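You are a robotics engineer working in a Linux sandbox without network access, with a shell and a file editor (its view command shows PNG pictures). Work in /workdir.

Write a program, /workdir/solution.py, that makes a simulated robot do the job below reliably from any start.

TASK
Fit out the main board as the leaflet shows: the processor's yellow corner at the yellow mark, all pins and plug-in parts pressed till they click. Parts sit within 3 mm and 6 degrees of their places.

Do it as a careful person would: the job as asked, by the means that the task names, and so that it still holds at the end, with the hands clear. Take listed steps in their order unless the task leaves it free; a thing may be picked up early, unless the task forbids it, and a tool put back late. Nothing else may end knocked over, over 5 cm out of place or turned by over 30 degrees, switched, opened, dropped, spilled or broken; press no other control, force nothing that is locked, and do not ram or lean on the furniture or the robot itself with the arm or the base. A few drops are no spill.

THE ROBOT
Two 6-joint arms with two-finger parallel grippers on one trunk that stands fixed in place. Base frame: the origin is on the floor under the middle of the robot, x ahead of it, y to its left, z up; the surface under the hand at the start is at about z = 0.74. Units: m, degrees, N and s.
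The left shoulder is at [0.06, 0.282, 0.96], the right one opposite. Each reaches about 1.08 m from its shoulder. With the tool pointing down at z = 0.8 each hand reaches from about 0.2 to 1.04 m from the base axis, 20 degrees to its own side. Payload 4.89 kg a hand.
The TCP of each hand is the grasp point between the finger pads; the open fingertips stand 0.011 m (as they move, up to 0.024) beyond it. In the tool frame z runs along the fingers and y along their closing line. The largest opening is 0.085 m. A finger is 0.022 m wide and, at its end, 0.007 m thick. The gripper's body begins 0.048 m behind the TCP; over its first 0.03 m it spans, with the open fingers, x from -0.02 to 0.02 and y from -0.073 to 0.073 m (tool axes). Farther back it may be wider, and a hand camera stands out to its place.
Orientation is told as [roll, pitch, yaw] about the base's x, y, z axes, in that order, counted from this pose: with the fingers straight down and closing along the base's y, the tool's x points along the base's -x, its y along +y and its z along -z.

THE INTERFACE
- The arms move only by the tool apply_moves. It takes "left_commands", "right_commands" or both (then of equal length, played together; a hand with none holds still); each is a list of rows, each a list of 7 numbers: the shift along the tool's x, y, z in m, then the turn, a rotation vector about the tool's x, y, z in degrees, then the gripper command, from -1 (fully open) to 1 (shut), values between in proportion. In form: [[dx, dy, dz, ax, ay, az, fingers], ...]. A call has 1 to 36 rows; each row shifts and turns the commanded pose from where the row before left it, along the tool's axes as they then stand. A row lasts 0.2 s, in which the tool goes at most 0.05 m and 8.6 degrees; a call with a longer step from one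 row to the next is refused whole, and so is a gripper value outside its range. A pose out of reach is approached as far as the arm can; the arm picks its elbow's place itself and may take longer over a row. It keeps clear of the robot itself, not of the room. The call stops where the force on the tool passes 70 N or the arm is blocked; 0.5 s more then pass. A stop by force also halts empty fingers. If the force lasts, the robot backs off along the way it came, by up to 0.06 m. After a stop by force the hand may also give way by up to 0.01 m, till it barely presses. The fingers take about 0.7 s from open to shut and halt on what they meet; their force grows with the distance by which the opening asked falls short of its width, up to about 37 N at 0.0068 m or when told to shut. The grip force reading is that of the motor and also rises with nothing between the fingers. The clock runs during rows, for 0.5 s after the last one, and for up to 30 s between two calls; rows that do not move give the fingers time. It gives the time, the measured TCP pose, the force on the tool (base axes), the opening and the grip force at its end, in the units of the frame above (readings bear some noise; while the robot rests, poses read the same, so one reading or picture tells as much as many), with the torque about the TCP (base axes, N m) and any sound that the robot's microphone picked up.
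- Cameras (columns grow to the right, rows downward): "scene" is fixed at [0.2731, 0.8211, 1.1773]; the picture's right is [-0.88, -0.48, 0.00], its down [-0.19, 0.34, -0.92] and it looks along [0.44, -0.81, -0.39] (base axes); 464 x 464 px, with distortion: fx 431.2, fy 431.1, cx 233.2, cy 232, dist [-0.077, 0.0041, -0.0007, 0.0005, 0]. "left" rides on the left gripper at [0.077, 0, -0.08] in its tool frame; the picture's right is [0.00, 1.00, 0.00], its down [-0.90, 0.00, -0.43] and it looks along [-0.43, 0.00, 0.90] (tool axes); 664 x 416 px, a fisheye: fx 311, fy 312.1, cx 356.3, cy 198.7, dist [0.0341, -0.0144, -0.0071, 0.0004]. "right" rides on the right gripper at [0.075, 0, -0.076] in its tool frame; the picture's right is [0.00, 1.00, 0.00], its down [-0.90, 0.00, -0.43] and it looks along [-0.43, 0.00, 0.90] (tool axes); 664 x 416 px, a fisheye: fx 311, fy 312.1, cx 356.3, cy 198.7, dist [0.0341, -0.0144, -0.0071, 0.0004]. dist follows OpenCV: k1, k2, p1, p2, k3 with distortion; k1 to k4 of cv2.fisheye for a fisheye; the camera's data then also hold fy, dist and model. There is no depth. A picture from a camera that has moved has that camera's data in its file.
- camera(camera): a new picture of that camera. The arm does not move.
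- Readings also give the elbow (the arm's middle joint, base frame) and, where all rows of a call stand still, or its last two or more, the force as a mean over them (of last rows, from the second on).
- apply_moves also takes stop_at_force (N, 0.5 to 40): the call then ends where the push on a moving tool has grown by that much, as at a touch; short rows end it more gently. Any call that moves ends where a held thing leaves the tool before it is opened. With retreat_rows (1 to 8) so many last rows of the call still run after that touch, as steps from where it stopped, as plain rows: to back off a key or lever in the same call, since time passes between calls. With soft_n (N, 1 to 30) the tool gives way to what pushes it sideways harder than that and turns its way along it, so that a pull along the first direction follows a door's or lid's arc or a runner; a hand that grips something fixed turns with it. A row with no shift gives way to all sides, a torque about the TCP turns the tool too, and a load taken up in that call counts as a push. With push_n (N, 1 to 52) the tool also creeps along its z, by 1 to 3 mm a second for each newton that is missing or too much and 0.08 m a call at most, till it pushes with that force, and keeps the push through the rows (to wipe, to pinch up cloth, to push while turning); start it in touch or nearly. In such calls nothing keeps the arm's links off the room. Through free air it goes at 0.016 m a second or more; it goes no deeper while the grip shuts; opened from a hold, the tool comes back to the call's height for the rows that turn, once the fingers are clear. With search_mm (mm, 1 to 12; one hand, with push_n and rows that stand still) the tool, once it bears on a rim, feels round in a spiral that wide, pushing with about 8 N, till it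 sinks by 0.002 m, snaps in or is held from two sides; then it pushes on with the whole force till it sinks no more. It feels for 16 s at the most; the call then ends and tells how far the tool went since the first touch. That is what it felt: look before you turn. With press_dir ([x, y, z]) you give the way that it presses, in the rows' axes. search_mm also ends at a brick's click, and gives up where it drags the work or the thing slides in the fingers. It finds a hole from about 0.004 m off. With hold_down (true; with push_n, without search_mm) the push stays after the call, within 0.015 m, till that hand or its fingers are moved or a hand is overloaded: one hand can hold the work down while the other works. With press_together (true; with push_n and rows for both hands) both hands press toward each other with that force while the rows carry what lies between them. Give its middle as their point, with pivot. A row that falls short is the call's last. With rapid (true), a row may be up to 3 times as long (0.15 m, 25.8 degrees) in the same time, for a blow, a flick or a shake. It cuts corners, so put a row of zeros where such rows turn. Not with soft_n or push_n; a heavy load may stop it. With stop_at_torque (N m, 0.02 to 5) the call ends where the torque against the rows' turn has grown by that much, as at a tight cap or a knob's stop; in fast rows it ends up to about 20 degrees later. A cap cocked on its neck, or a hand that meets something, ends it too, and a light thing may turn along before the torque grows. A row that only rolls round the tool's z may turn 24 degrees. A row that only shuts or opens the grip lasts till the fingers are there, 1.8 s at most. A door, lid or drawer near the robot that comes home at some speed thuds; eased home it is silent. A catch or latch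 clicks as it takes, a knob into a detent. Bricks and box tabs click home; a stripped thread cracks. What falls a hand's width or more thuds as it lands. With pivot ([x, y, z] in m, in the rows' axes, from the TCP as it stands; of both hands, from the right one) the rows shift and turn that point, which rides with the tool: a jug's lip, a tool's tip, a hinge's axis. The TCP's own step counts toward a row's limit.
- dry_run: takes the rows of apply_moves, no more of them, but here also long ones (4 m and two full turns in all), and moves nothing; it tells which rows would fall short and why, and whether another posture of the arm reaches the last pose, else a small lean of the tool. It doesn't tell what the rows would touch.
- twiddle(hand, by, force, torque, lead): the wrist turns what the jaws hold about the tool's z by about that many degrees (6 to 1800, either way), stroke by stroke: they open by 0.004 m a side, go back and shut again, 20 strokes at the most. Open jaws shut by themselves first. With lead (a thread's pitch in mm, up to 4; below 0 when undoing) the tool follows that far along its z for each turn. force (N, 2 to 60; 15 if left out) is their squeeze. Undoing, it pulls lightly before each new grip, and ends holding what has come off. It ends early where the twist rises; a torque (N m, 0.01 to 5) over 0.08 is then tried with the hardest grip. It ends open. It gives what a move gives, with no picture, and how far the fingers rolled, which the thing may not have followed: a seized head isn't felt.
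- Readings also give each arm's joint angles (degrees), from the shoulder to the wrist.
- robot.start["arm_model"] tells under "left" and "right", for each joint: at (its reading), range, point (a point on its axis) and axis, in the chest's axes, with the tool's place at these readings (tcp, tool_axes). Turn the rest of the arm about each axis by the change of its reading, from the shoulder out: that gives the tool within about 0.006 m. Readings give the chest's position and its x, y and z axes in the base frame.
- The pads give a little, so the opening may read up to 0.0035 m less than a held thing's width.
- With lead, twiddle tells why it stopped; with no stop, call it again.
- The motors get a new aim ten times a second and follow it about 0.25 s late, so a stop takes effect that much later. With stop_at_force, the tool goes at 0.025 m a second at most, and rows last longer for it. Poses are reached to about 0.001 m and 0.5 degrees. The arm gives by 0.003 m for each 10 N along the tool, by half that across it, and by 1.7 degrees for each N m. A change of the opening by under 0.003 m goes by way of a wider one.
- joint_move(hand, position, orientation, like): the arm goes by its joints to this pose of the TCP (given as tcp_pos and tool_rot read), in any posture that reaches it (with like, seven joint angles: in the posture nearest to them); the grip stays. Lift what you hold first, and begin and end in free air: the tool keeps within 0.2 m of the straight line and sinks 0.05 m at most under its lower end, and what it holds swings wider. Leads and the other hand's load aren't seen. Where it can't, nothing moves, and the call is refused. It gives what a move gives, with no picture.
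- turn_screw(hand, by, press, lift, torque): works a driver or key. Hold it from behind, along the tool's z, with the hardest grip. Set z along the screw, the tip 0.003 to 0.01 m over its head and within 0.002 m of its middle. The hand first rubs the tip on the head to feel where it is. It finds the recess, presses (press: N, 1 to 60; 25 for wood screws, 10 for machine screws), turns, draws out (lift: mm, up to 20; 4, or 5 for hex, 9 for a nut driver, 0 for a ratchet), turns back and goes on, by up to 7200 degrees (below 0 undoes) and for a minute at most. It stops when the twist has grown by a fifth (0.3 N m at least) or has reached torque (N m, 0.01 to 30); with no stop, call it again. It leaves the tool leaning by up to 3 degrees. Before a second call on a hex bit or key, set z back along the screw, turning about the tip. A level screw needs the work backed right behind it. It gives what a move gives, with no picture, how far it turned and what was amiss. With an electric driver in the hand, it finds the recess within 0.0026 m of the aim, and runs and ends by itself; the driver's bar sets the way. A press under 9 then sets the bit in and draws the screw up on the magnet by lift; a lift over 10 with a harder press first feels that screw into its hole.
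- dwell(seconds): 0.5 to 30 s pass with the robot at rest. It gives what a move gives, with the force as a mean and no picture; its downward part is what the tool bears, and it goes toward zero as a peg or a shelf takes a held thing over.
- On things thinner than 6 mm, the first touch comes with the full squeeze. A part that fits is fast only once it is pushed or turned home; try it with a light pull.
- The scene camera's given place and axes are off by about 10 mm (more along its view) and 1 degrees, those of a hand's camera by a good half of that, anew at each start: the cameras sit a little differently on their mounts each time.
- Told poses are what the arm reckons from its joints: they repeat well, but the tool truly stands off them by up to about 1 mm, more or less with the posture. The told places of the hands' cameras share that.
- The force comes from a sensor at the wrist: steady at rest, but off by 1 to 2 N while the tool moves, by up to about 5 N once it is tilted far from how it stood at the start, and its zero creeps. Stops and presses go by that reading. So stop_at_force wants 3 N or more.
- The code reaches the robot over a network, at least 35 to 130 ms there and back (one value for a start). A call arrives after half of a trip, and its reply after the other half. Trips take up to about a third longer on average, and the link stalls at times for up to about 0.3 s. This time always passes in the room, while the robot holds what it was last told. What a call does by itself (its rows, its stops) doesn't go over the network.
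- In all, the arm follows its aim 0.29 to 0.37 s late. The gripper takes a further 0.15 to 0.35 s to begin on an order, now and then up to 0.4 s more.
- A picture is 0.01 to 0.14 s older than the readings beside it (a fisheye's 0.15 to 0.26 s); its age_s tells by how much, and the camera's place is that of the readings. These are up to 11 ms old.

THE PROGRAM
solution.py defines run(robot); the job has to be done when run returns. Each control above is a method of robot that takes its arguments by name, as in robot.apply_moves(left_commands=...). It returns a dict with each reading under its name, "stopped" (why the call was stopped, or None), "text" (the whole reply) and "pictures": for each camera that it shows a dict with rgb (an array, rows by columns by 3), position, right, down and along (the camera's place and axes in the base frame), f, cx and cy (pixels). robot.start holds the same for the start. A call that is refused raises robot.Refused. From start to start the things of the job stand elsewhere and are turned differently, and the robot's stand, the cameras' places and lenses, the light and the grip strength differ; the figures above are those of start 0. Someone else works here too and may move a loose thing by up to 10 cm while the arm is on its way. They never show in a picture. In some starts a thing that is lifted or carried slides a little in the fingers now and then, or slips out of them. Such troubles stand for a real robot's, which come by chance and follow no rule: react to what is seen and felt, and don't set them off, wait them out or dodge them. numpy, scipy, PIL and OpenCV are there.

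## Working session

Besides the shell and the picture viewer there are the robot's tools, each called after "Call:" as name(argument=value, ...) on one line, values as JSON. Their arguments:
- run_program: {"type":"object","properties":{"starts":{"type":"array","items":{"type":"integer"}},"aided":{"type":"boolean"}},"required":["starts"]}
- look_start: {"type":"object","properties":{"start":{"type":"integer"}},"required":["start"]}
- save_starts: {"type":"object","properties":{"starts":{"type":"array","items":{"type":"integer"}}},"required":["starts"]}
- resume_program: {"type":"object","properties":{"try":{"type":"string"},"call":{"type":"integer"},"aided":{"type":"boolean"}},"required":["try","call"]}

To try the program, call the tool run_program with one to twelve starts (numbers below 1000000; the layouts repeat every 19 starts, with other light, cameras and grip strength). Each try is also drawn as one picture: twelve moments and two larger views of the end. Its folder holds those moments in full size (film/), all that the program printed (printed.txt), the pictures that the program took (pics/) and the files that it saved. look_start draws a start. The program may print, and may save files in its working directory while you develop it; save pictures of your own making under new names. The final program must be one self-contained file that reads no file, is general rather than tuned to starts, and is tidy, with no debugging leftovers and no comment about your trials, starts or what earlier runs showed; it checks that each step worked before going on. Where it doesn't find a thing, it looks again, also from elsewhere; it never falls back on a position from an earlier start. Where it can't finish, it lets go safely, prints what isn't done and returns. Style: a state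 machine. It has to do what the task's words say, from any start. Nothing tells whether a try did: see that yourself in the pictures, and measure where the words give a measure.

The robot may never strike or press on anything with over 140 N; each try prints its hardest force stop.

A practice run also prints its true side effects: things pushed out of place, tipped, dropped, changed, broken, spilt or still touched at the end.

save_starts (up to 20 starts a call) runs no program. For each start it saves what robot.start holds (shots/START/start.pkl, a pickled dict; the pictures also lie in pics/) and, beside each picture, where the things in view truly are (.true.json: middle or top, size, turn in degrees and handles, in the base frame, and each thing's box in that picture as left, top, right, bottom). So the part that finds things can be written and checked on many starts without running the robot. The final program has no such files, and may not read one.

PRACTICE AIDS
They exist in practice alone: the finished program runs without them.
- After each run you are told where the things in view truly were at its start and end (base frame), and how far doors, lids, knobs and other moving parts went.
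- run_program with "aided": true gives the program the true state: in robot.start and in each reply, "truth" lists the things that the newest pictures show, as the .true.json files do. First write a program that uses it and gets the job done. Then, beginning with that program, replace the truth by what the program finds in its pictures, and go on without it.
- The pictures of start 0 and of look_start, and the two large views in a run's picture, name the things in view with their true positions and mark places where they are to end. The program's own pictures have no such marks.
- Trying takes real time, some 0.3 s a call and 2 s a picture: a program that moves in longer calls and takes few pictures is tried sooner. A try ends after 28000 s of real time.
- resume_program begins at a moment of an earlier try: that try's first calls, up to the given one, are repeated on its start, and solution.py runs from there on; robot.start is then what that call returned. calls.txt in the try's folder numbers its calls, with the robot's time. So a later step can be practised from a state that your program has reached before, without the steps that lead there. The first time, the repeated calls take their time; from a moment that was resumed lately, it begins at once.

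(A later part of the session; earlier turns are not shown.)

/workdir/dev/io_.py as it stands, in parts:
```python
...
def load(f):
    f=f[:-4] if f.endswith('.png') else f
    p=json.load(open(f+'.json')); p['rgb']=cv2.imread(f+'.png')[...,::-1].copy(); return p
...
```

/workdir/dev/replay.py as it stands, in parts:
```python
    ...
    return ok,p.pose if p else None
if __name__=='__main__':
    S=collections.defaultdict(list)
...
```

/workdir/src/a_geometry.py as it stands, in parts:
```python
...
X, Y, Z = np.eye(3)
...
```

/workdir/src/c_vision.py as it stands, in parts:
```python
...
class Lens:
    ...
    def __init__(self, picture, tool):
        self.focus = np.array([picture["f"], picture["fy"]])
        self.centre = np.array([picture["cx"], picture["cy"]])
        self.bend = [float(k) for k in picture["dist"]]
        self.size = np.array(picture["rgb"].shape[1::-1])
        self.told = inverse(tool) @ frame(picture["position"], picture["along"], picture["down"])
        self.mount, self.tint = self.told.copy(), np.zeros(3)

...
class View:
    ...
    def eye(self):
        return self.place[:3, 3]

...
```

```bash
cd /workdir; cat src/b_things.py | cut -c1-170 | head -330
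```

```text
# ---------------------------------------------------------------- what the things look like

PALETTE = {
    "black": (39, 37, 35), "dark": (15, 15, 15), "white": (168, 165, 152), "silver": (135, 130, 124),
    "grey": (84, 84, 84), "frame": (48, 49, 48), "green": (41, 75, 50), "blue": (51, 68, 113),
    "gold": (130, 95, 30), "yellow": (155, 128, 36), "red": (135, 45, 42), "orange": (135, 75, 32),
    "teal": (47, 98, 94), "purple": (86, 57, 109), "pad": (108, 108, 106), "rubber": (33, 33, 32),
    "slate": (62, 61, 58), "brass": (70, 48, 18), "pink": (150, 80, 100), "lime": (75, 110, 45),
    "sky": (55, 95, 130), "any": (110, 110, 110), "table": (170, 168, 150),
    "blue mat": (63, 82, 105), "green mat": (60, 81, 66), "grey mat": (118, 123, 116),
}
# How much brighter and how much darker a surface may look, as natural logarithms.
SHADING = {"silver": (0.3, 0.6), "gold": (0.35, 0.6), "slate": (0.4, 0.3), "brass": (0.4, 0.35),
           "black": (0.35, 0.5), "white": (0.2, 0.35), "grey": (0.15, 0.4), "table": (0.12, 0.35),
           "blue mat": (0.15, 0.4), "green mat": (0.12, 0.4), "grey mat": (0.15, 0.4)}
COLOURS = np.array(list(PALETTE.values()), float)
COLOUR_INDEX = {name: index for index, name in enumerate(PALETTE)}
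ANY, TABLE = COLOUR_INDEX["any"], COLOUR_INDEX["table"]
PAINT = 0.05


def finger_reach(opening):
    """How far the fingertips stand beyond the TCP."""
    return (np.sqrt(57.5 ** 2 - (opening / MM / 2 - 5.7) ** 2) - 33.0) * MM


@functools.lru_cache(maxsize=64)
def hand_shape(opening):
    """The gripper with its camera and wrist, in the tool frame."""
    half, tip = opening / MM / 2, finger_reach(opening) / MM
    root, knuckle = np.array([13.2, -77.5]), np.array([half + 7.5, tip - 44.5])
    swing = np.radians(heading(knuckle - root) - 49.94 - 6.7)
    crank = np.array([30.6, -83.5])
    crank_end, heel = crank + 31.7 * np.array([np.cos(swing), np.sin(swing)]), knuckle + (18, -6.5)

    def pad(near, far, colour):
        outline = [(-11, tip - 37.4), (11, tip - 37.4), (11, tip - 3.9), (9.9, tip - 1.2), (7.2, tip - 0.1),
                   (-7.2, tip - 0.1), (-9.9, tip - 1.2), (-11, tip - 3.9)]
        return Solid(outline, (half + near, half + far), colour, "y")

    finger = [pad(-0.1, 1.2, "rubber"), pad(1.2, 6.3, "pad"),
              block(15, (half + 6.3, half + 13.8), (tip - 45, tip - 6.3), "black", False),
              link(root, knuckle, 6.5, (-17.7, 17.7), "black", "x"),
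              link(root, root + (knuckle - root) * 0.58, 6.8, (-19.7, 19.7), "black", "x"),
              link(crank_end, heel, 6.5, (-13.7, 13.7), "black", "x"),
              link(knuckle, heel, 6.5, (-7.5, 7.5), "black", "x"),
              link(crank, crank_end, 8.5, (-7, 7), "black", "x")]
    palm = [(-19, -48), (19, -48), (43, -80), (38, -102), (-38, -102), (-43, -80)]
    body = [Solid(palm, (-14.7, 14.7), "black", "x", sharp=False),
            rod((0, 0), 80, (-290, -101), "black", sharp=False),
            block((-57, -29), 42, (-122, -82), "black", False)]
    camera = [block(28, 28, (-27, -1), "black", False).moved(shift(77, 0, -81) @ turn(Y, -25.5)),
              link((35, -128), (85, -100), 7, (-7, 7), "black", "y")]
    return Shape(finger + placed(finger, yaw=180) + body + camera)


def socket(name, colour=None):
    length, width, top, own_colour, hole = SOCKETS[name]
    return [block(length, width, (0, top), colour or own_colour), block(*hole, (top, top + PAINT), "dark", False)]


def fence(length, width, top, colour, wall=1.4):
    half = [block(length, (width / 2 - wall, width / 2), (0, top), colour),
            block((length / 2 - wall, length / 2), width - 2 * wall, (0, top), colour)]
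    return half + placed(half, yaw=180)


SOCKETS = {
    "buzzer": (15.2, 9.1, 8.2, "white", (10, 4.5)), "switch": (18.2, 10.5, 8.2, "red", (13, 6)),
    "coin cell": (24.8, 8, 10.3, "black", (20, 3)), "boot stick": (13.8, 7.5, 7.6, "silver", (9, 3)),
    "disk module": (19.3, 7.5, 7.1, "orange", (14, 2.5)), "security module": (21.2, 7.5, 7.1, "teal", (15, 2.5)),
    "memory card": (138.4, 6.6, 6, "blue", (133, 2)), "sound card": (6.7, 85.2, 9.3, "white", (2, 81)),
    "network card": (6.3, 26, 8.8, "black", (2, 21)),
}

# The leaflet's steps in their order: the part and where its foot ends up on the board.
STEPS = [
    ("processor", (35, 20, 5)), ("cooler", (35, 20, 9.7)),
    ("push pin", (-2.5, -17.5, 0.7)), ("push pin", (72.5, 57.5, 0.7)),
    ("push pin", (72.5, -17.5, 0.7)), ("push pin", (-2.5, 57.5, 0.7)),
    ("narrow heat sink", (100, 22, 1.7)), ("square heat sink", (-57, -17, 1.7)),
    ("switch", (-61, -52, 0.8)), ("buzzer", (-27, 58, 1.0)), ("coin cell", (-99, -20, 0.6)),
    ("disk module", (-97, -79, 0.7)), ("boot stick", (-99, -47, 0.7)), ("security module", (-59, -79, 0.7)),
    ("memory card", (35, -50, 0.9)), ("memory card", (35, -74, 0.9)),
    ("sound card", (-102, 38, 0.7)), ("network card", (-64, 66, 0.7)),
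]


def board_shape():
    """The bare board; z counts from the top of its sheet."""
    solids = [block(244, 206, (-19.6, -13), "frame", False), block((-112, 110), 184, (-13, -1.6), "frame", False),
              block((-115.5, 113.5), 191, (-1.6, 0), "green")]
    solids += [rod((x, y), 5.3, (0, 2), "silver") for x in (-111, 109) for y in (-91, 91)]
    capacitors = [(11 + 9.5 * i, 68) for i in range(6)] + [(81, 2 + 9 * i) for i in range(5)] \
        + [(-26, 10 + 10 * i) for i in range(3)]
    for centre in capacitors:
        solids += [rod(centre, 6, (0, 7.2), "black", sharp=False), rod(centre, 5.4, (7.2, 7.2 + PAINT), "silver")]
    for x, top, colour in (((-31, -15), 16, "silver"), ((-7, 24), 13, "blue"), ((33, 49), 16, "silver"),
                           ((57, 75), 18, "silver"), ((83, 97), 14, "purple")):
        solids += [block(x, (79, 97), (0, top), colour)]
    solids += placed([block(52, 9, (0, 8), "white")], 37, -89.7)
    solids += placed([block(44.5, 44.5, (0, 5), "white"), block(32, 32, (5, 5 + PAINT), "gold")], 35, 20)
    corner = [block((12, 22.2), (19.8, 22.2), (5, 8), "white"), block((19.8, 22.2), (12, 19.8), (5, 8), "white"),
              rod((37.5, 37.5), 12.2, (0, 9.5), "black"), rod((37.5, 37.5), 4.8, (9.5, 9.5 + PAINT), "dark"),
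              block((59.6, 62.4), 6, (0, 15), "black").moved(turn(Z, 45))]
    for yaw in (0, 90, 180, 270):
        solids += placed(corner, 35, 20, yaw=yaw)
    solids += placed(fence(18.8, 55, 4.6, "black") + [block(16, 52, (0, 1.5), "black", False)], 100, 22)
    solids += placed(fence(33, 33, 4.6, "black") + [block(30, 30, (0, 1.5), "black", False)], -57, -17)
    for name, (x, y, _) in STEPS:
        if name in SOCKETS:
            solids += placed(socket(name), x, y)
    return Shape(solids, 3.0)


def tray_shape(holders, extras):
    """A tray with its holders; z counts from the top of its plate."""
    solids = [s for name, (x, y, _), yaw in holders if name in SOCKETS
              for s in placed(socket(name, "grey"), x, y, yaw=yaw)]
    return Shape([block(150, 240, (-4, 0), "grey")] + solids + extras, 3.0)


def room_shape():
    """The bench with its mats and the other people's work; the origin is the middle of the blue mat."""
    solids = [block((-470, 450), 2400, (-30, 0), "table", False), block(334, 640, (0, 0.2), "blue mat"),
              block(334, (335, 900), (0, 0.2), "green mat"), block(334, (-1000, -335), (0, 0.2), "grey mat"),
              block((-116, 16), (515, 625), (0, 25), "any", False),
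              block((-146, 124), (-452, -368), (0, 14), "any", False),
              block((-132, 116), (-452, -384), (14, 40), "any", False),
              block((-100, 135), (-900, -485), (0, 75), "any", False)]
    key_caps = [(x, y) for x in (-122, -72, -22) for y in (372, 422, 472)] \
        + [(43, 382), (43, 402), (34, 468), (52, 470)]
    solids += [rod(centre, 27, (0, 13), "any", sharp=False) for centre in key_caps]
    solids += [Solid([(170, 0), (330, 0), (330, 275)], span, "any", "y", sharp=False)
               for span in ((340, 700), (-800, -400))]
    return Shape(solids, 12.0)


def leaflet_shape():
    """The leaflet on its stand; the origin is the middle of its foot."""
    sheet = [block((0, 3), 420, (0, 297), "white"), block((-PAINT, 0), 390, (18, 285), "any", False)]
    return Shape([s.moved(turn(Y, 30)) for s in sheet], 8.0)


# Where the parts are kept on each tray: the part, the place of its foot and its turn.
HOLDERS = [
    [("switch", (-50, -97, 1.5), 0), ("buzzer", (0, -97, 1.5), 0), ("coin cell", (50, -97, 1.5), 0),
     ("disk module", (-50, -52, 1.5), 0), ("security module", (0, -52, 1.5), 0), ("boot stick", (50, -52, 1.5), 0),
     ("network card", (9, 49, 1.5), -90), ("sound card", (-7, 100, 1.5), -90)],
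    [("memory card", (-0.5, -94.5, 1.5), 0), ("memory card", (-0.5, -59.5, 1.5), 0),
     ("processor", (-52.3, 67.5, 13), 90)]
    + [("push pin", (x, -17.5, 1), 0) for x in (-57, -19, 19, 57)],
]
TRAYS = [
    tray_shape(HOLDERS[0], placed(fence(55, 18.8, 4.6, "grey"), -30, -5) + placed(fence(33, 33, 4.6, "grey"), 40, -5)),
    tray_shape(HOLDERS[1], placed([block(22, 22, (0, 13), "grey", False)], -52.3, 67.5)
               + [s for x in (-57, -19, 19, 57) for s in (rod((x, -17.5), 13.5, (0, 12), "grey"),
                                                          rod((x, -17.5), 4.8, (12, 12 + PAINT), "dark"))]),
]
BOARD, ROOM, LEAFLET = board_shape(), room_shape(), leaflet_shape()
PLACES = {BOARD: STEPS, **dict(zip(TRAYS, HOLDERS))}
MATS = Shape(ROOM.solids[1:4], 8.0)
BOARD_Z = TABLE_Z + 19.6 * MM


def bevelled(length, width, span, bevel, colour):
    """A box with its edges taken off, as two crossed prisms."""
    def octagon(x, y):
        half = np.array([(x, bevel - y), (x, y - bevel), (x - bevel, y), (bevel - x, y)])
        return np.vstack([half, -half])

    return [Solid(octagon(length / 2, width / 2), (span[0] + bevel, span[1] - bevel), colour),
            Solid(octagon(width / 2, np.ptp(span) / 2) + (0, np.mean(span)),
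                  (bevel - length / 2, length / 2 - bevel), colour, "x")]


def finned(length, width, top, counts, colour, shade):
    """A block of square fins: they stand in each other's shade, and only their tops are bright."""
    xs, ys = [np.linspace(1.2 - size / 2, size / 2 - 1.2, n) for size, n in zip((length, width), counts)]
    cap = block(2.4, 2.4, (top, top + PAINT), colour)
    return [block(length, width, (0, top), shade)] + [cap.moved(shift(x, y)) for x in xs for y in ys]


def heat_sink_shape(length, width, top, counts):
    """Seen from the side, the fins stand on their base like the teeth of a comb."""
    xs, ys = [np.linspace(1.2 - size / 2, size / 2 - 1.2, n) for size, n in zip((length, width), counts)]
    rows = [(2.2, width + 2 * PAINT, shift(x=x)) for x in xs] + [(length + 2 * PAINT, 2.2, shift(y=y)) for y in ys]
    teeth = [block(x, y, z, "gold", sharp).moved(place) for x, y, place in rows
             for z, sharp in (((5, top - 6), False), ((top - 6, top - 0.2), True))]
    base = block(length + 2 * PAINT, width + 2 * PAINT, (-PAINT, 5.5), "gold")
    return Shape(finned(length, width, top, counts, "gold", "brass") + teeth + [base])


def processor_shape():
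    sheet = [(-18.75, -14), (-14, -18.75), (18.75, -18.75), (18.75, 18.75), (-18.75, 18.75)]
    return Shape([Solid(sheet, (0, 1.5), "green"), block(30.6, 30.6, (1.5, 4.7), "silver"),
                  Solid([(-15.3, -15.3), (-7, -15.3), (-15.3, -7)], (4.7, 4.7 + PAINT), "yellow")])


def cooler_shape():
    leg = [block((30, 49), 8, (0, 4), "silver"), rod((53.03, 0), 12, (0, 4), "silver"),
           rod((53.03, 0), 5.5, (4, 4 + PAINT), "dark")]
    return Shape(finned(50, 50, 34, (10, 10), "silver", "slate")
                 + [s for k in range(4) for s in placed(leg, yaw=45 + 90 * k)])


def pin_shape():
    return Shape([rod((0, 0), 2.6, (0, 1.8), "white", sharp=False), rod((0, 0), 4.2, (1.8, 12.8), "white"),
                  rod((0, 0), 8.8, (12.8, 26.6), "white"), rod((0, 0), 12.6, (26.6, 42), "black")], 1.5)


def module_shape(colour, width, height, tab, notch, label):
    return Shape([*bevelled(width, 6.4, (7, height), 0.6, colour), block((-tab / 2, notch - 1), 2.4, (0, 7), colour),
                  block((notch + 1, tab / 2), 2.4, (0, 7), colour),
                  block(width - 4, (-3.2 - PAINT, -3.2), label, "white")], 1.5)


def memory_shape():
    solids = [block(133, 1.3, (5.3, 31), "green"), block((-66.5, -13), 1.3, (0, 5.3), "green"),
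              block((-11, 66.5), 1.3, (0, 5.3), "green")]
    solids += [block(x, 1.3 + 2 * PAINT, (0.9, 4.3), "gold") for x in ((-66, -15), (-10, 66))]
    solids += [block(11.3, 3.5, (12.6, 26.2), "black").moved(shift(15.8 * (k - 3.5))) for k in range(8)]
    return Shape(solids + [block((-58.1, -17.7), (-1.75 - PAINT, -1.75), (13.2, 25.5), "white")], 3.0)


def card_shape(colour, first, last, tab, notch, shoulder, jacks):
    solids = [block(1.6, (first, last), (shoulder, 56), colour),
              block(1.6, (-tab / 2, notch - 1), (0, shoulder), colour),
              block(1.6, (notch + 1, tab / 2), (0, shoulder), colour),
              block((-2, 16), (last + 0.1, last + 0.9), (11.5, 64), "silver")]
    solids += [block(1.6 + 2 * PAINT, y, (0.7, 3.8), "gold")
               for y in ((1 - tab / 2, notch - 2), (notch + 2, tab / 2 - 1))]
    chips = [((11.7, 25.5), (29.7, 43.5)), ((31.4, 36.9), (34, 43)), ((31, 39.4), (21.3, 26.3))]
    solids += [block((0.8, 2.3), np.add(y, first), z, "black") for y, z in chips]
    solids += [rod((first + 8.2 + 8 * k, 17.3), 4.4, (0.8, 6.4), "silver", "x") for k in range(3)]
    return Shape(solids + [block((0.8, top), (last - depth, last), z, shade) for top, depth, z, shade in jacks], 3.0)


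class Kind:
    """A sort of thing.

    turns: how many turns about its z axis look and fit the same.
    rests: the axes that often, then those that seldom point up when it lies about; capitals are negative axes,
        and v and w the diagonals between x and y.
    entry: how many mm its foot sinks into its place on the board.
    push: the force in N that surely makes it click, or 0 where it is only laid down.
    slips: the small moves after which it still looks much the same.
    flips: the turns after which it looks much the same but does not fit.
    pivot: the middle of its one striking piece, if the rest may point any way unnoticed.
    closings: the lines along which the fingers may squeeze it.
    inside: how many mm above its seat its foot is past all rims, if that is not just under the entry.
    button: the width in mm of a button on top, which is not to be pressed.
    shiny: whether it mirrors its surroundings, so that it is often hard to see.
    """

    def __init__(self, name, shape, turns=1, rests="z", entry=0.0, push=20.0, slips=(), flips=(), pivot=None,
                 closings=(X, Y, Z), inside=None, button=0.0, shiny=False):
        self.name, self.shape, self.entry, self.push, self.button = name, shape, entry * MM, push, button * MM
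        self.slips, self.flips, self.pivot, self.closings = slips, flips, pivot, closings
        self.flat, self.shiny = rests == "z", shiny
        self.inside = (inside or entry - 1.8) * MM
        self.card, self.disc = name.endswith("card"), name.endswith("cell")
        self.allowance = max(self.entry - 4 * MM, 0) if push else 5.5 * MM
        self.twins = turn(Z, np.arange(turns) * 360 / turns)
        ups = {"x": turn(Y, -90), "X": turn(Y, 90), "y": turn(X, 90), "Y": turn(X, -90),
               "z": np.eye(4), "Z": turn(X, 180), "v": turn(X, 90) @ turn(Z, 45), "w": turn(X, 90) @ turn(Z, -45)}
        self.rests = [np.array([ups[letter] for letter in group]) for group in rests.split()]

    def skin(self):
        """The surface that can come into view: points, normals and colours."""
        points, normals, colours = [column[:4000] for column in self.shape.skin]
        if self.flat:
            rays = points + normals * MM - 10 * Z
            bare = self.shape.cast(10 * Z, unit(rays))[0] > np.linalg.norm(rays, axis=1)
            points, normals, colours = points[bare], normals[bare], colours[bare]
        return points.astype(np.float32), normals.astype(np.float32), colours

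    def bulk(self):
        """The shape without its small details."""
        return Shape([s for s, radius in zip(self.shape.solids, self.shape.radii) if radius > 2 * MM],
                     self.shape.step / MM)

    def righted(self, T):
        """T itself; but a disc may have rolled unnoticed, so its lowest point is taken for its foot."""
        middle, axis = self.shape.middle, T[:3, 1]
        return frame(apply(T, middle), Z - axis[2] * axis + 1e-3 * T[:3, 2], axis) @ pose(-middle) if self.disc else T

    def odd(self, poses):
        """Whether each pose is one that the thing seldom rests in."""
        ups = (self.rests[0][:, None] @ self.twins)[..., 2, :3].reshape(-1, 3)
        return (poses[..., 2, :3] @ ups.T).max(-1) < 0.85

    def turn_between(self, A, poses):
        """By how many degrees each pose is turned from A or from the nearest of its twins."""
        traces = np.einsum("tij,...ij->...t", (A @ self.twins)[:, :3, :3], poses[..., :3, :3]).max(-1)
        return np.degrees(np.arccos(np.clip((traces - 1) / 2, -1, 1)))


def fin_slips(pitch, height):
    """The shifts and tilts that bring the tops of the fins onto their neighbours."""
    ways = (X, -X, Y, -Y)
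    return [turn(way, np.degrees(pitch / height)) for way in ways] + [shift(*way * pitch) for way in ways]


HALF_TURN = [turn(Z, 180)]
SOUND_JACKS = [(13, 16, (15 + 12.3 * k, 26 + 12.3 * k), shade) for k, shade in enumerate(("pink", "lime", "sky"))]
PARTS = {kind.name: kind for kind in [
    Kind("sound card", card_shape("red", -41, 57, 80, 24, 9, SOUND_JACKS), 1, "zxX yZ", 8.6),
    Kind("network card", card_shape("blue", -45, 29, 20, 4.5, 9, [(13, 16, (16, 34.3), "silver")]), 1, "zxX YZ", 8.1),
    Kind("memory card", memory_shape(), 1, "z yY", 5.1, slips=[shift(x=15.8), shift(x=-15.8)], flips=HALF_TURN),
    Kind("processor", processor_shape(), 1, "z Z", 3, 0, flips=turn(Z, [90, 180, 270]), closings=(X, Y), inside=6.5),
    Kind("boot stick", Shape([block(9, 2.6, (0, 7), "silver"), *bevelled(16, 8, (7, 40), 1.6, "yellow")], 1.5),
         2, "zy xZ", 6.9),
    Kind("disk module", module_shape("purple", 24, 40, 14, 3, (25.5, 35)), 1, "zyY xX", 6.4, flips=HALF_TURN),
    Kind("security module", module_shape("teal", 20, 28, 16, -3, (14.5, 24)), 1, "zyY xX", 6.4, flips=HALF_TURN),
    Kind("narrow heat sink", heat_sink_shape(14, 50, 22, (3, 10)), 2, "zx Z", 2.9, slips=fin_slips(5.5, 22),
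         flips=[shift(z=22) @ turn(Y, 180)]),
    Kind("square heat sink", heat_sink_shape(28, 28, 20, (6, 6)), 4, "z xZ", 2.9, slips=fin_slips(5.1, 20),
         flips=[shift(z=20) @ turn(Y, 180)], closings=(X, Z)),
    Kind("switch", Shape([block(12.9, 5.2, (0, 8), "black"), *bevelled(19.6, 13.8, (8, 21.6), 0.6, "red"),
                          rod((0, 0), 9, (21.6, 23.5), "silver")], 1.5), 2, "zxy Z", 7.4, closings=(X, Y), button=9),
    Kind("cooler", cooler_shape(), 4, "z Zx", 5.3, 0, fin_slips(5.3, 34), closings=(X,)),
    Kind("push pin", pin_shape(), 12, "zx Z", 13, 30, pivot=34.3 * Z, closings=(X, Z), inside=6.2),
    Kind("coin cell", Shape([rod((0, 10), 20, (-1.6, 1.6), "silver", "y")], 1.5), 2, "zy", 9.7, shiny=True),
    Kind("buzzer", Shape([block(10, 4, (0, 8), "black"), rod((0, 0), 13.6, (8, 21.3), "black"),
                          rod((0, 0), 3, (21.3, 21.3 + PAINT), "silver")], 1.5), 2, "zxyvw Z", 7.2,
```

```bash
cd /workdir; cat > dev/final_check.py <<'EOF'
import glob,json,os,sys,numpy as np,cv2
BOARD={88:(.686,.066,1),89:(.535,.026,-90),90:(.62,.04,-90),91:(.529,.042,-88),92:(.5835,.031,-92),93:(.704,.129,-92),94:(.659,.047,-91),95:(.656,.044,-173),96:(.579,.036,-92),97:(.696,.147,-91)}
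Z0=0.7596
def bT(s):
    x,y,a=BOARD[s]; a=np.radians(a); T=np.eye(4); T[:2,:2]=[[np.cos(a),-np.sin(a)],[np.sin(a),np.cos(a)]]; T[:3,3]=x,y,Z0; return T
def pics(s):
    out=[]
    for f in sorted(glob.glob(f'runs/030_start{s}/pics/*.json')):
        if 'scene' in f or 'true' in f: continue
        j=json.load(open(f)); j['f_']=f[:-5]+'.png'; j['n']=int(os.path.basename(f).split('_')[0]); out.append(j)
    return out
def proj(j,P):
    R=np.array([j['right'],j['down'],j['along']]); q=(P-np.array(j['position']))@R.T
    r=np.hypot(q[...,0],q[...,1]); th=np.arctan2(r,q[...,2]); k=j['dist']; td=th*(1+k[0]*th**2+k[1]*th**4+k[2]*th**6+k[3]*th**8)
    return np.stack([j['cx']+j['f']*td*q[...,0]/r,j['cy']+j['fy']*td*q[...,1]/r],-1)
def rect(j,T,c,half,n=240):
    g=np.linspace(-half,half,n); X,Y=np.meshgrid(g,-g); P=np.stack([X+c[0],Y+c[1],X*0+c[2]],-1)/1e3@T[:3,:3].T+T[:3,3]
    m=proj(j,P).astype(np.float32); im=cv2.remap(cv2.imread(j['f_']),m[...,0],m[...,1],cv2.INTER_CUBIC)
    return (255*(im/255.)**0.7).astype(np.uint8)
def crop(j,T,c,half,n=240):
    p=T[:3,:3]@np.array(c)/1e3+T[:3,3]; e=np.array(j['position']); d=p-e; L=np.linalg.norm(d); d/=L
    r=np.cross(d,[0,0,1.]); r/=np.linalg.norm(r); u=np.cross(r,d)
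    g=np.linspace(-half,half,n)/1e3; X,Y=np.meshgrid(g,-g); P=p+X[...,None]*r+Y[...,None]*u
    m=proj(j,P).astype(np.float32); im=cv2.remap(cv2.imread(j['f_']),m[...,0],m[...,1],cv2.INTER_CUBIC)
    return (255*(im/255.)**0.65).astype(np.uint8)
def lab(im,t):
    im=np.ascontiguousarray(im); cv2.putText(im,t,(3,14),0,0.5,(0,255,255),1); return im
def tile(ims,cols):
    h=max(i.shape[0] for i in ims); w=max(i.shape[1] for i in ims); M=np.zeros(((len(ims)+cols-1)//cols*h,cols*w,3),np.uint8)
    for k,i in enumerate(ims): M[k//cols*h:k//cols*h+i.shape[0],k%cols*w:k%cols*w+i.shape[1]]=i
    return M
def near(s,c,dmax,lo=0,hi=9999):
    T=bT(s); p=T[:3,:3]@np.array(c)/1e3+T[:3,3]; out=[]
    for j in pics(s):
        u=proj(j,p); d=np.linalg.norm(p-j['position'])
        if lo<=j['n']<=hi and d<dmax and 40<u[0]<630 and 20<u[1]<400: out.append(j)
    return out
if __name__=='__main__':
    ims=[]
    for s in BOARD:
        c=(35,20,9.7); J=near(s,c,0.24,55,140)[:10]
        row=[lab(rect(j,bT(s),c,45,128),f"{s}#{j['n']}") for j in J]; ims+=row+[np.zeros((128,128,3),np.uint8)]*(10-len(row))
    cv2.imwrite('v/t.png',tile(ims,10))
EOF
python3 dev/final_check.py
```

```text
(no output)
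```

View /workdir/v/t.png

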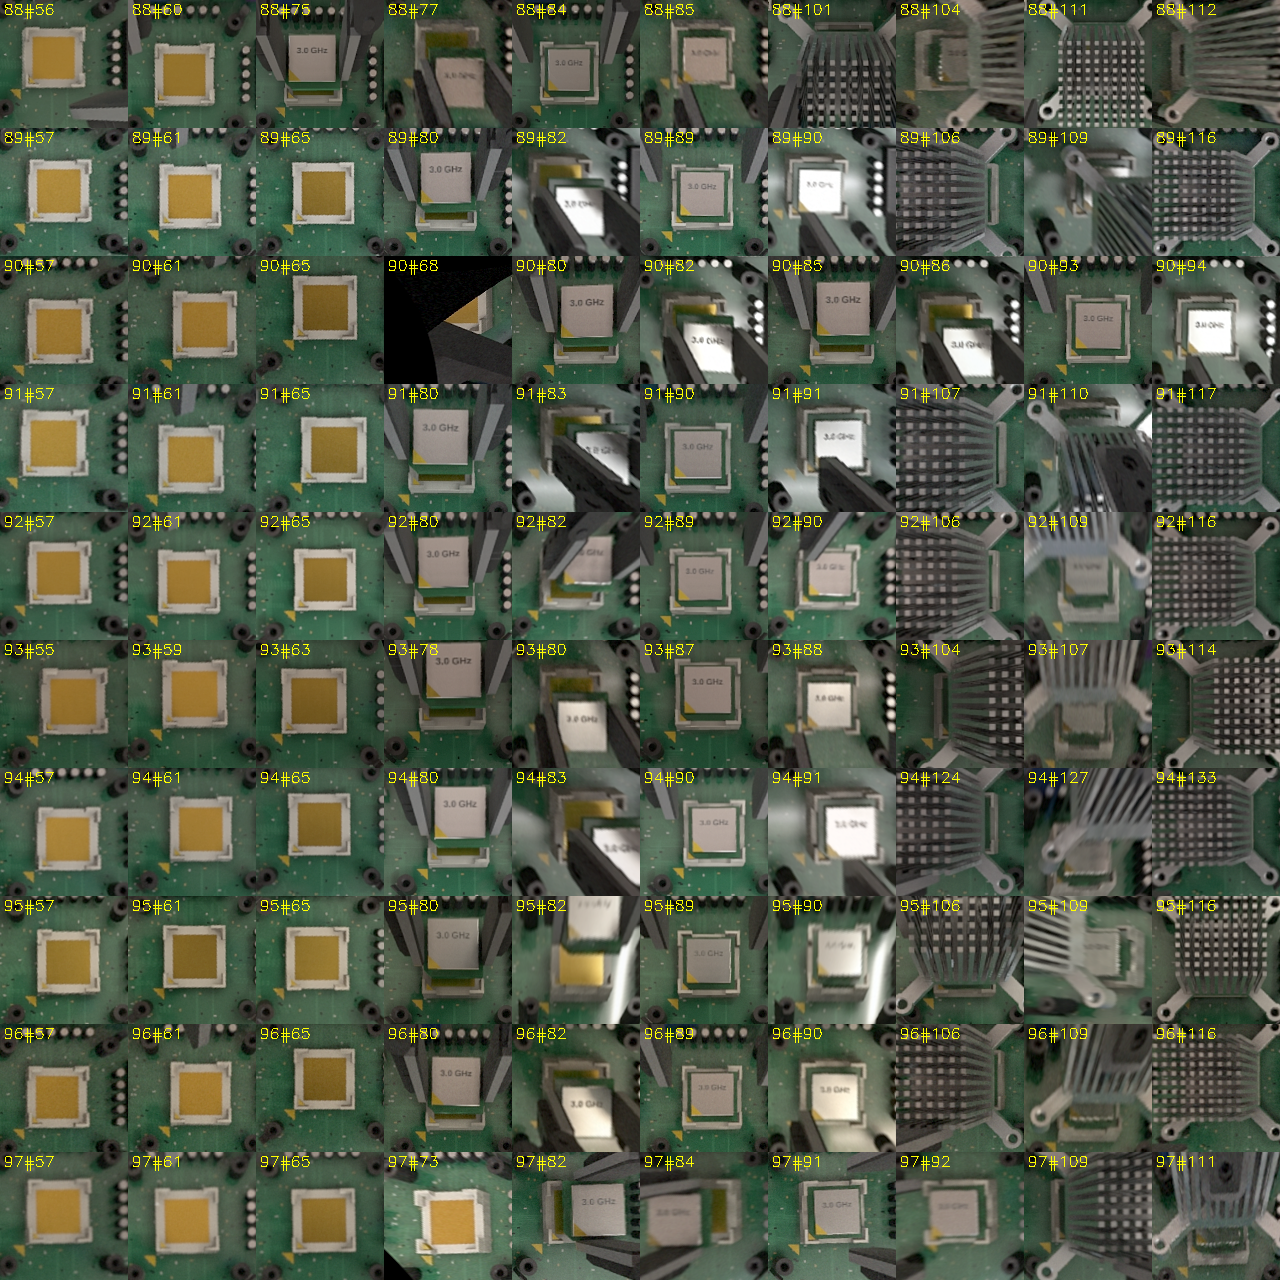

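```bash
cd /workdir; cat > dev/final_check2.py <<'EOF'
import sys; sys.path.insert(0,'dev')
from final_check import *
for name,c,half in (('coin',(-99,-20,12),30),('buzzer',(-27,58,12),28)):
    ims=[]
    for s in BOARD:
        J=near(s,c,0.30)[-8:]
        row=[lab(crop(j,bT(s),c,half,150),f"{s}#{j['n']}") for j in J]; ims+=row+[np.zeros((150,150,3),np.uint8)]*(8-len(row))
    cv2.imwrite(f'v/{name}.png',tile(ims,8))
EOF
python3 dev/final_check2.py
cat > dev/final_check3.py <<'EOF'
import numpy as np
# true end poses as reported: board, then parts (x,y,z,turn)
D={
88:[(.686,.066,1),(.722,.086,.786,91),(.759,.124,.783),(.685,.048,.783),(.684,.123,.783),(.76,.049,.782),(.723,-.008,.777,1),(.723,.016,.777,1),(.591,.11,.793,1),(.629,.123,.793,1),(.63,.048,.771,-89),(.787,.089,.772,-179),(.591,-.014,.781,0),(.629,-.014,.775,1),(.589,.018,.781,1),(.627,.013,.773,-179)],
89:[(.535,.026,-90),(.554,-.01,.786,90),(.517,.027,.783),(.592,-.048,.783),(.517,-.047,.783),(.592,.027,.783),(.485,-.01,.777,-90),(.461,-.01,.777,-90),(.581,.12,.793,-90),(.593,.082,.793,-90),(.518,.082,.771,-1),(.556,-.075,.772,-91),(.456,.122,.781,-90),(.456,.084,.775,-91),(.488,.124,.781,-90),(.483,.086,.773,90)],
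90:[(.62,.04,-90),(.64,.004,.786,0),(.602,.042,.783),(.678,-.034,.783),(.603,-.033,.783),(.677,.041,.783),(.57,.004,.777,-90),(.546,.004,.777,-90),(.665,.134,.793,-90),(.677,.096,.793,-90),(.603,.096,.771,-90),(.642,-.061,.772,-90),(.541,.136,.781,-91),(.541,.098,.775,-90),(.573,.138,.781,-90),(.568,.1,.773,-90)],
91:[(.529,.042,-88),(.55,.007,.786,-178),(.587,.046,.783),(.515,-.032,.783),(.512,.043,.783),(.59,-.03,.783),(.457,.003,.777,-88),(.481,.004,.777,-88),(.571,.138,.793,-88),(.585,.1,.793,-87),(.51,.097,.771,-178),(.555,-.058,.772,92),(.447,.135,.781,-88),(.448,.097,.775,-88),(.479,.138,.781,-88),(.475,.1,.773,92)],
92:[(.583,.031,-92),(.603,-.006,.786,-2),(.641,.031,.783),(.638,-.045,.783),(.566,.033,.783),(.563,-.042,.783),(.508,-.002,.777,-92),(.532,-.003,.777,-92),(.632,.123,.793,-92),(.643,.085,.793,-92),(.569,.088,.771,88),(.602,-.071,.772,88),(.508,.13,.781,-92),(.507,.092,.775,-92),(.54,.131,.781,-92),(.534,.093,.773,88)],
93:[(.704,.129,-92),(.723,.092,.786,178),(.684,.056,.783),(.762,.129,.783),(.686,.131,.783),(.759,.054,.783),(.629,.095,.777,-92),(.653,.095,.777,-92),(.752,.222,.793,-92),(.763,.183,.793,-92),(.689,.186,.771,-2),(.723,.027,.772,-92),(.628,.228,.781,-92),(.627,.19,.775,-92),(.66,.229,.781,-92),(.654,.191,.773,-92)],
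94:[(.659,.047,-91),(.679,.011,.786,-1),(.717,.048,.783),(.642,.048,.783),(.716,-.027,.783),(.641,-.027,.783),(.585,.012,.777,-91),(.609,.011,.777,-91),(.706,.14,.793,-91),(.717,.102,.793,-91),(.643,.103,.771,-1),(.68,-.054,.772,-91),(.581,.144,.781,-91),(.581,.106,.775,-91),(.613,.145,.781,-91),(.608,.107,.773,-91)],
95:[(.656,.044,-173),(.623,.019,.786,7),(.664,-.013,.783),(.581,.052,.783),(.655,.062,.783),(.59,-.022,.783),(.611,.113,.777,-173),(.614,.089,.777,-173),(.755,.01,.793,-173),(.718,-.007,.793,-173),(.709,.067,.771,-83),(.558,.009,.772,-173),(.741,.134,.781,-173),(.704,.129,.775,-173),(.747,.102,.781,-173),(.709,.103,.773,-173)],
96:[(.579,.036,-92),(.598,0,.786,88),(.561,.038,.783),(.559,-.037,.783),(.634,-.039,.783),(.636,.036,.783),(.504,.002,.777,-92),(.528,.002,.777,-92),(.627,.129,.793,-92),(.638,.09,.793,-92),(.563,.093,.771,178),(.597,-.066,.772,-92),(.503,.135,.781,-92),(.502,.097,.775,-92),(.535,.136,.781,-92),(.529,.098,.773,-91)],
97:[(.696,.147,-91),(.716,.11,.786,0),(.753,.073,.783),(.753,.147,.783),(.679,.148,.783),(.678,.073,.783),(.621,.111,.777,-91),(.645,.111,.777,-91),(.743,.24,.793,-91),(.754,.202,.793,-91),(.68,.203,.771,-1),(.717,.045,.772,-91),(.618,.244,.781,-91),(.618,.206,.775,-92),(.65,.245,.781,-91),(.645,.207,.773,89)]}
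# places of the parts' middles on the board (mm, from its middle; the board's middle is 1 mm off its frame), symmetric turn
pins=[(-2.5,-17.5),(72.5,57.5),(72.5,-17.5),(-2.5,57.5)]
N=[('cooler',[(35,20)],90)]+[('pin',pins,None)]*4+[('memory',[(35,-50),(35,-74)],360)]*2+[('sound',[(-95,46.4)],360),('network',[(-57,58.4)],360),('square',[(-57,-17)],90),('narrow',[(100,22)],180),('disk',[(-97,-79)],360),('security',[(-59,-79)],360),('stick',[(-99,-47)],180),('switch',[(-61,-52)],180)]
for s,L in D.items():
    x,y,a=L[0]; r=np.radians(a); R=np.array([[np.cos(r),np.sin(r)],[-np.sin(r),np.cos(r)]]); worst=(0,''); wt=(0,'')
    for (n,pl,sym),p in zip(N,L[1:]):
        q=R@(np.array(p[:2])-(x,y))*1e3-(1,0); e=min(np.linalg.norm(q-np.array(t)) for t in pl); worst=max(worst,(round(e,1),n))
        if sym: wt=max(wt,(abs((p[3]-a+sym/2)%sym-sym/2),n))
    print(s,'worst offset mm',worst,'worst turn',wt,'z',[p[2] for p in L[1:]]==[p[2] for p in D[89][1:]])
EOF
python3 dev/final_check3.py
```

```text
88 worst offset mm (np.float64(0.9), 'pin') worst turn (1.0, 'disk') z False
89 worst offset mm (np.float64(1.0), 'narrow') worst turn (1.0, 'square') z True
90 worst offset mm (np.float64(1.4), 'sound') worst turn (1.0, 'disk') z True
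91 worst offset mm (np.float64(1.2), 'sound') worst turn (1.0, 'network') z True
92 worst offset mm (np.float64(1.3), 'cooler') worst turn (0.0, 'switch') z True
93 worst offset mm (np.float64(1.8), 'sound') worst turn (0.0, 'switch') z True
94 worst offset mm (np.float64(1.4), 'network') worst turn (0.0, 'switch') z True
95 worst offset mm (np.float64(1.0), 'narrow') worst turn (0.0, 'switch') z True
96 worst offset mm (np.float64(1.8), 'sound') worst turn (1.0, 'switch') z True
97 worst offset mm (np.float64(1.4), 'network') worst turn (1.0, 'security') z True
```

View /workdir/v/coin.png

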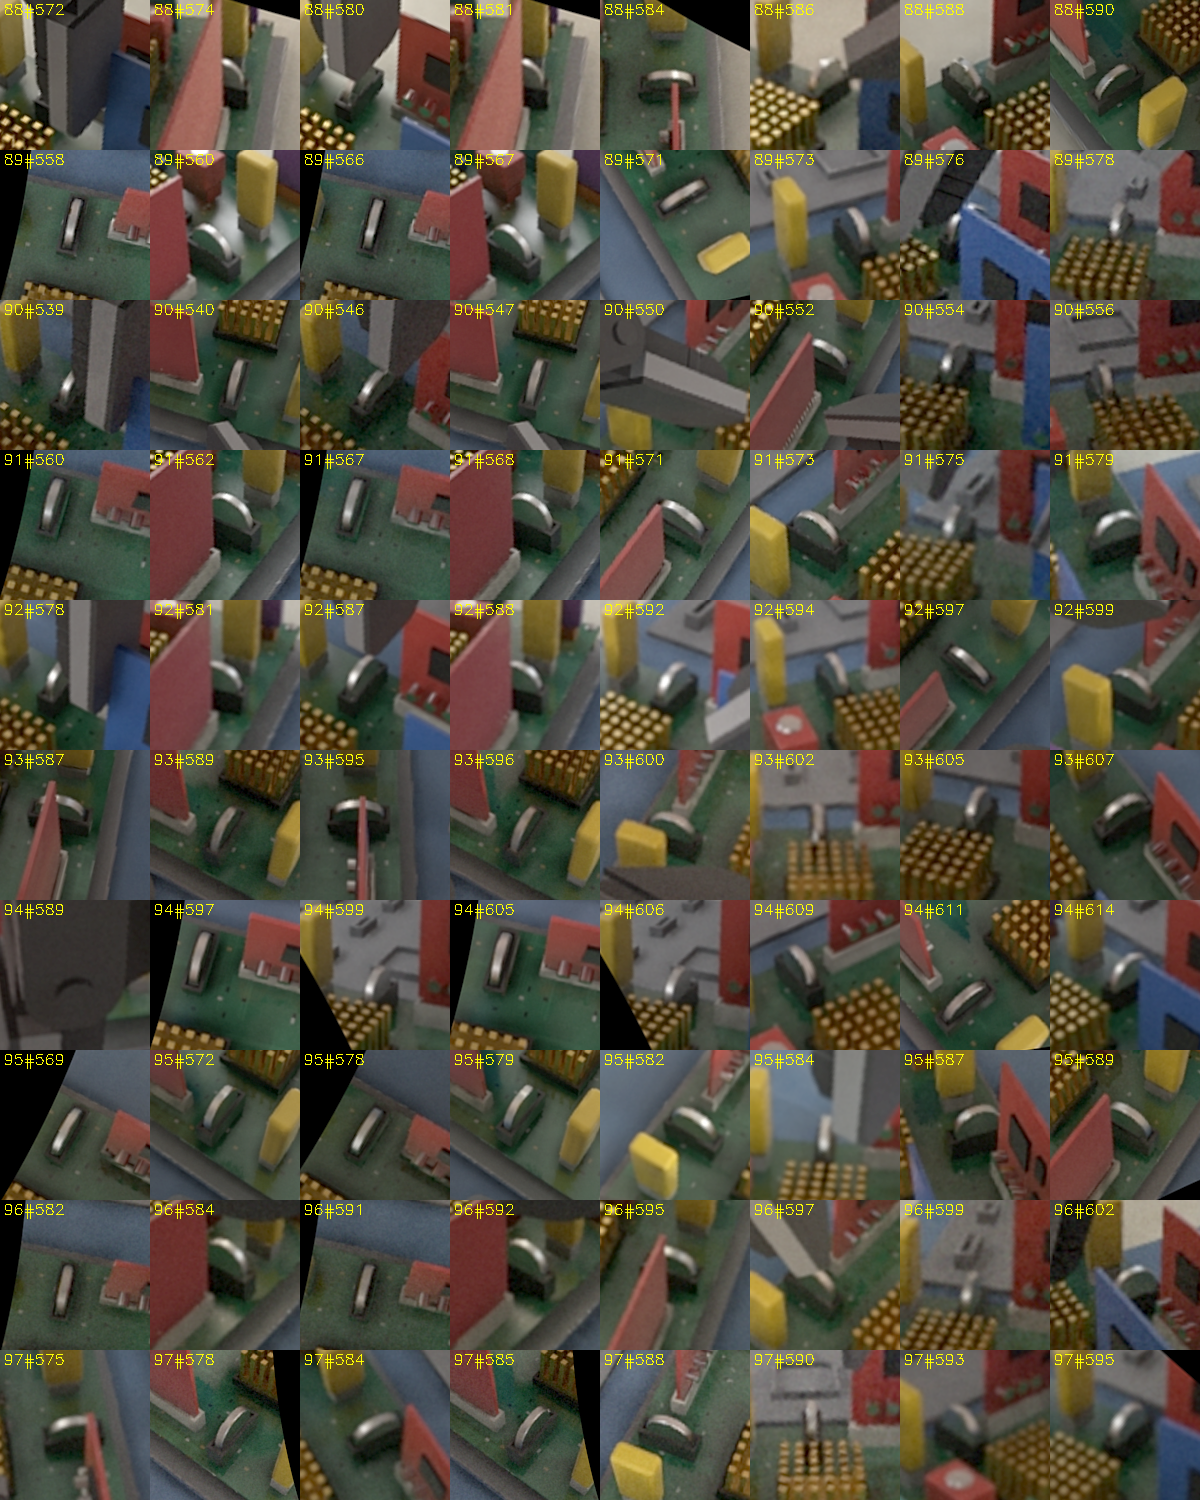

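View /workdir/v/buzzer.png

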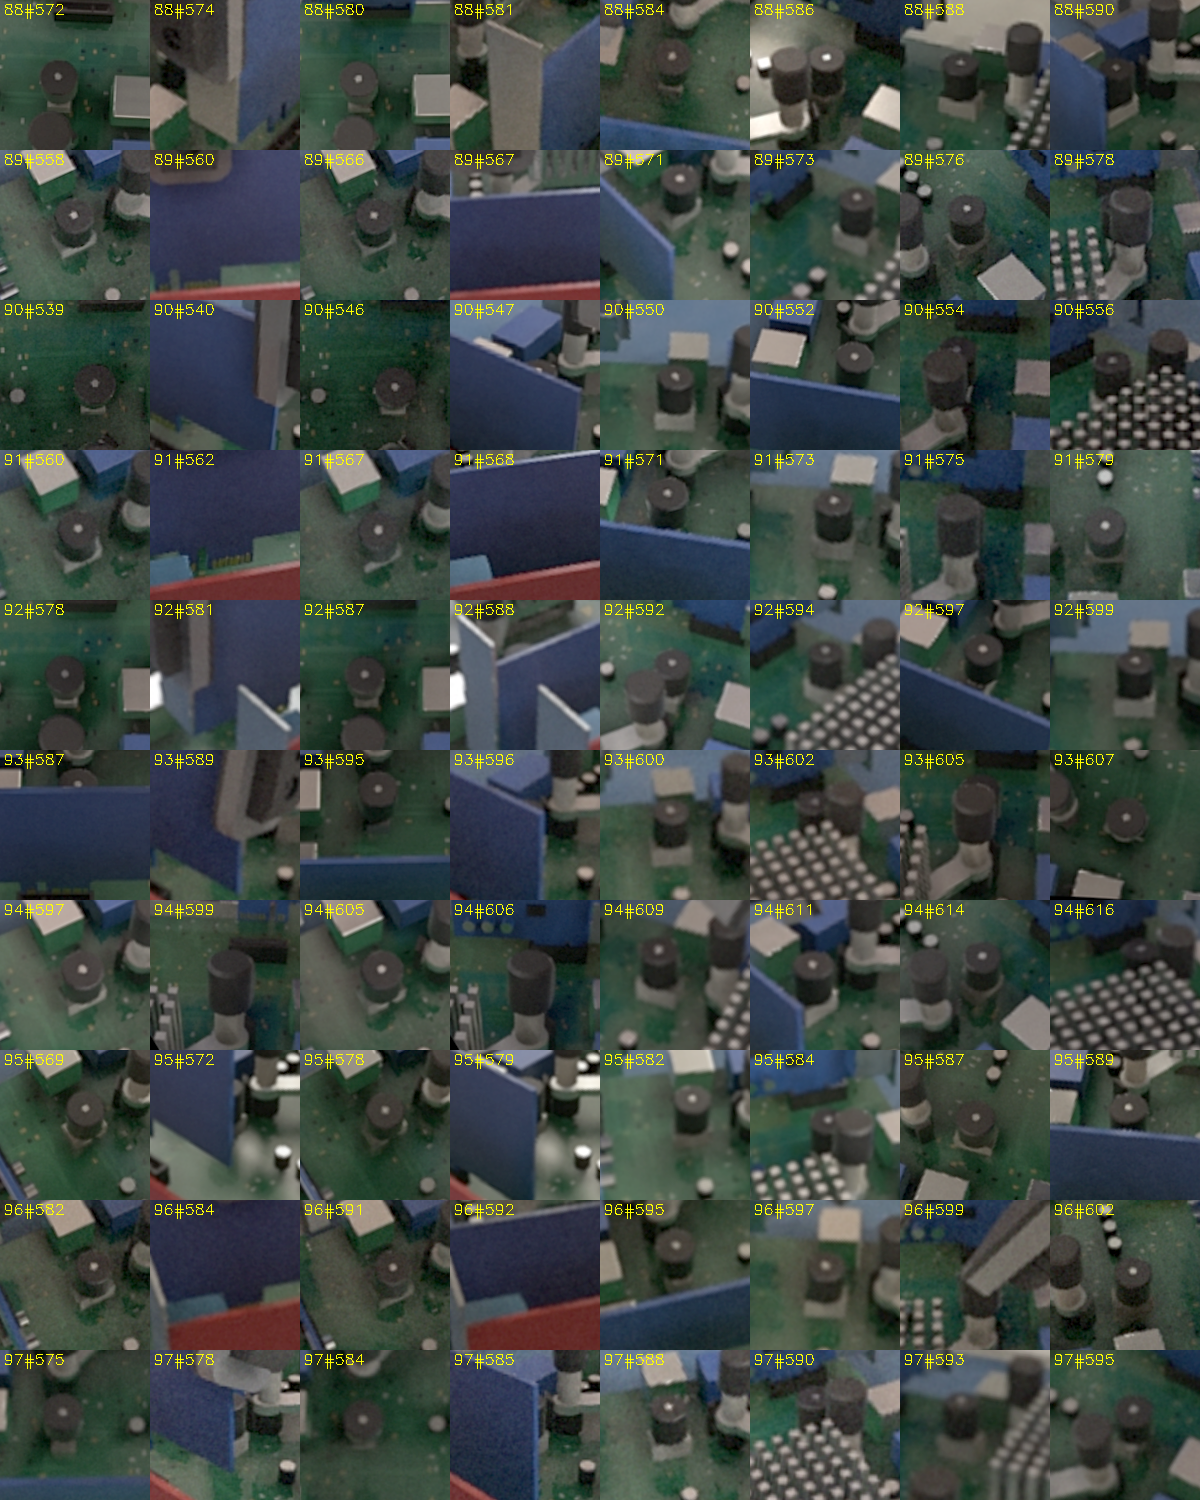

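```bash
cd /workdir; ls runs/030_start94/pics | grep png | sed 's/.png//' | awk -F_ '$1>=90 && $1<=290' | tr '\n' ' '; echo; ls runs/030_start93/pics | grep png | sed 's/.png//' | awk -F_ '$1>=500' | tr '\n' ' '; echo; grep -n "met something\|slipped out\|no click" solution.py
cat > dev/final_check4.py <<'EOF'
import sys; sys.path.insert(0,'dev')
from final_check import *
s,lo,hi=map(int,sys.argv[1:4]); ims=[]
for j in pics(s):
    if lo<=j['n']<=hi:
        im=cv2.imread(j['f_'])[:,100:620]; im=(255*(im/255.)**0.7).astype(np.uint8); ims.append(lab(cv2.resize(im,None,fx=0.5,fy=0.5,interpolation=cv2.INTER_AREA),f"{s}#{j['n']}"))
cv2.imwrite(f'v/{sys.argv[4]}.png',tile(ims,6))
EOF
python3 dev/final_check4.py 94 92 124 a; python3 dev/final_check4.py 93 520 575 b
```

```text
090_right 091_left 093_right 097_right 108_right 110_right 113_right 116_right 124_right 127_left 133_right 134_left 137_right 140_right 152_left 153_right 163_left 166_right 173_left 174_right 178_right 182_right 193_left 194_right 204_left 206_left 208_left 212_left 222_right 223_left 233_right 235_left 243_right 244_left 246_right 249_right 253_right 266_left 267_right 275_left 278_right 285_left 286_right 289_right 
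504_left 505_right 508_left 511_left 521_left 523_left 525_left 528_left 536_right 537_left 548_right 550_left 556_right 557_left 560_left 563_left 566_left 578_right 579_left 587_right 589_left 595_right 596_left 600_left 602_left 605_right 607_right 
1454:                raise Slipped(f"the {one.load.kind.name} slipped out of the fingers")
2507:            raise Setback(f"the fingers met something on their way to the {task.kind.name}")
2682:                print(f"{kind.name}: it sits home, but no click was heard")
```

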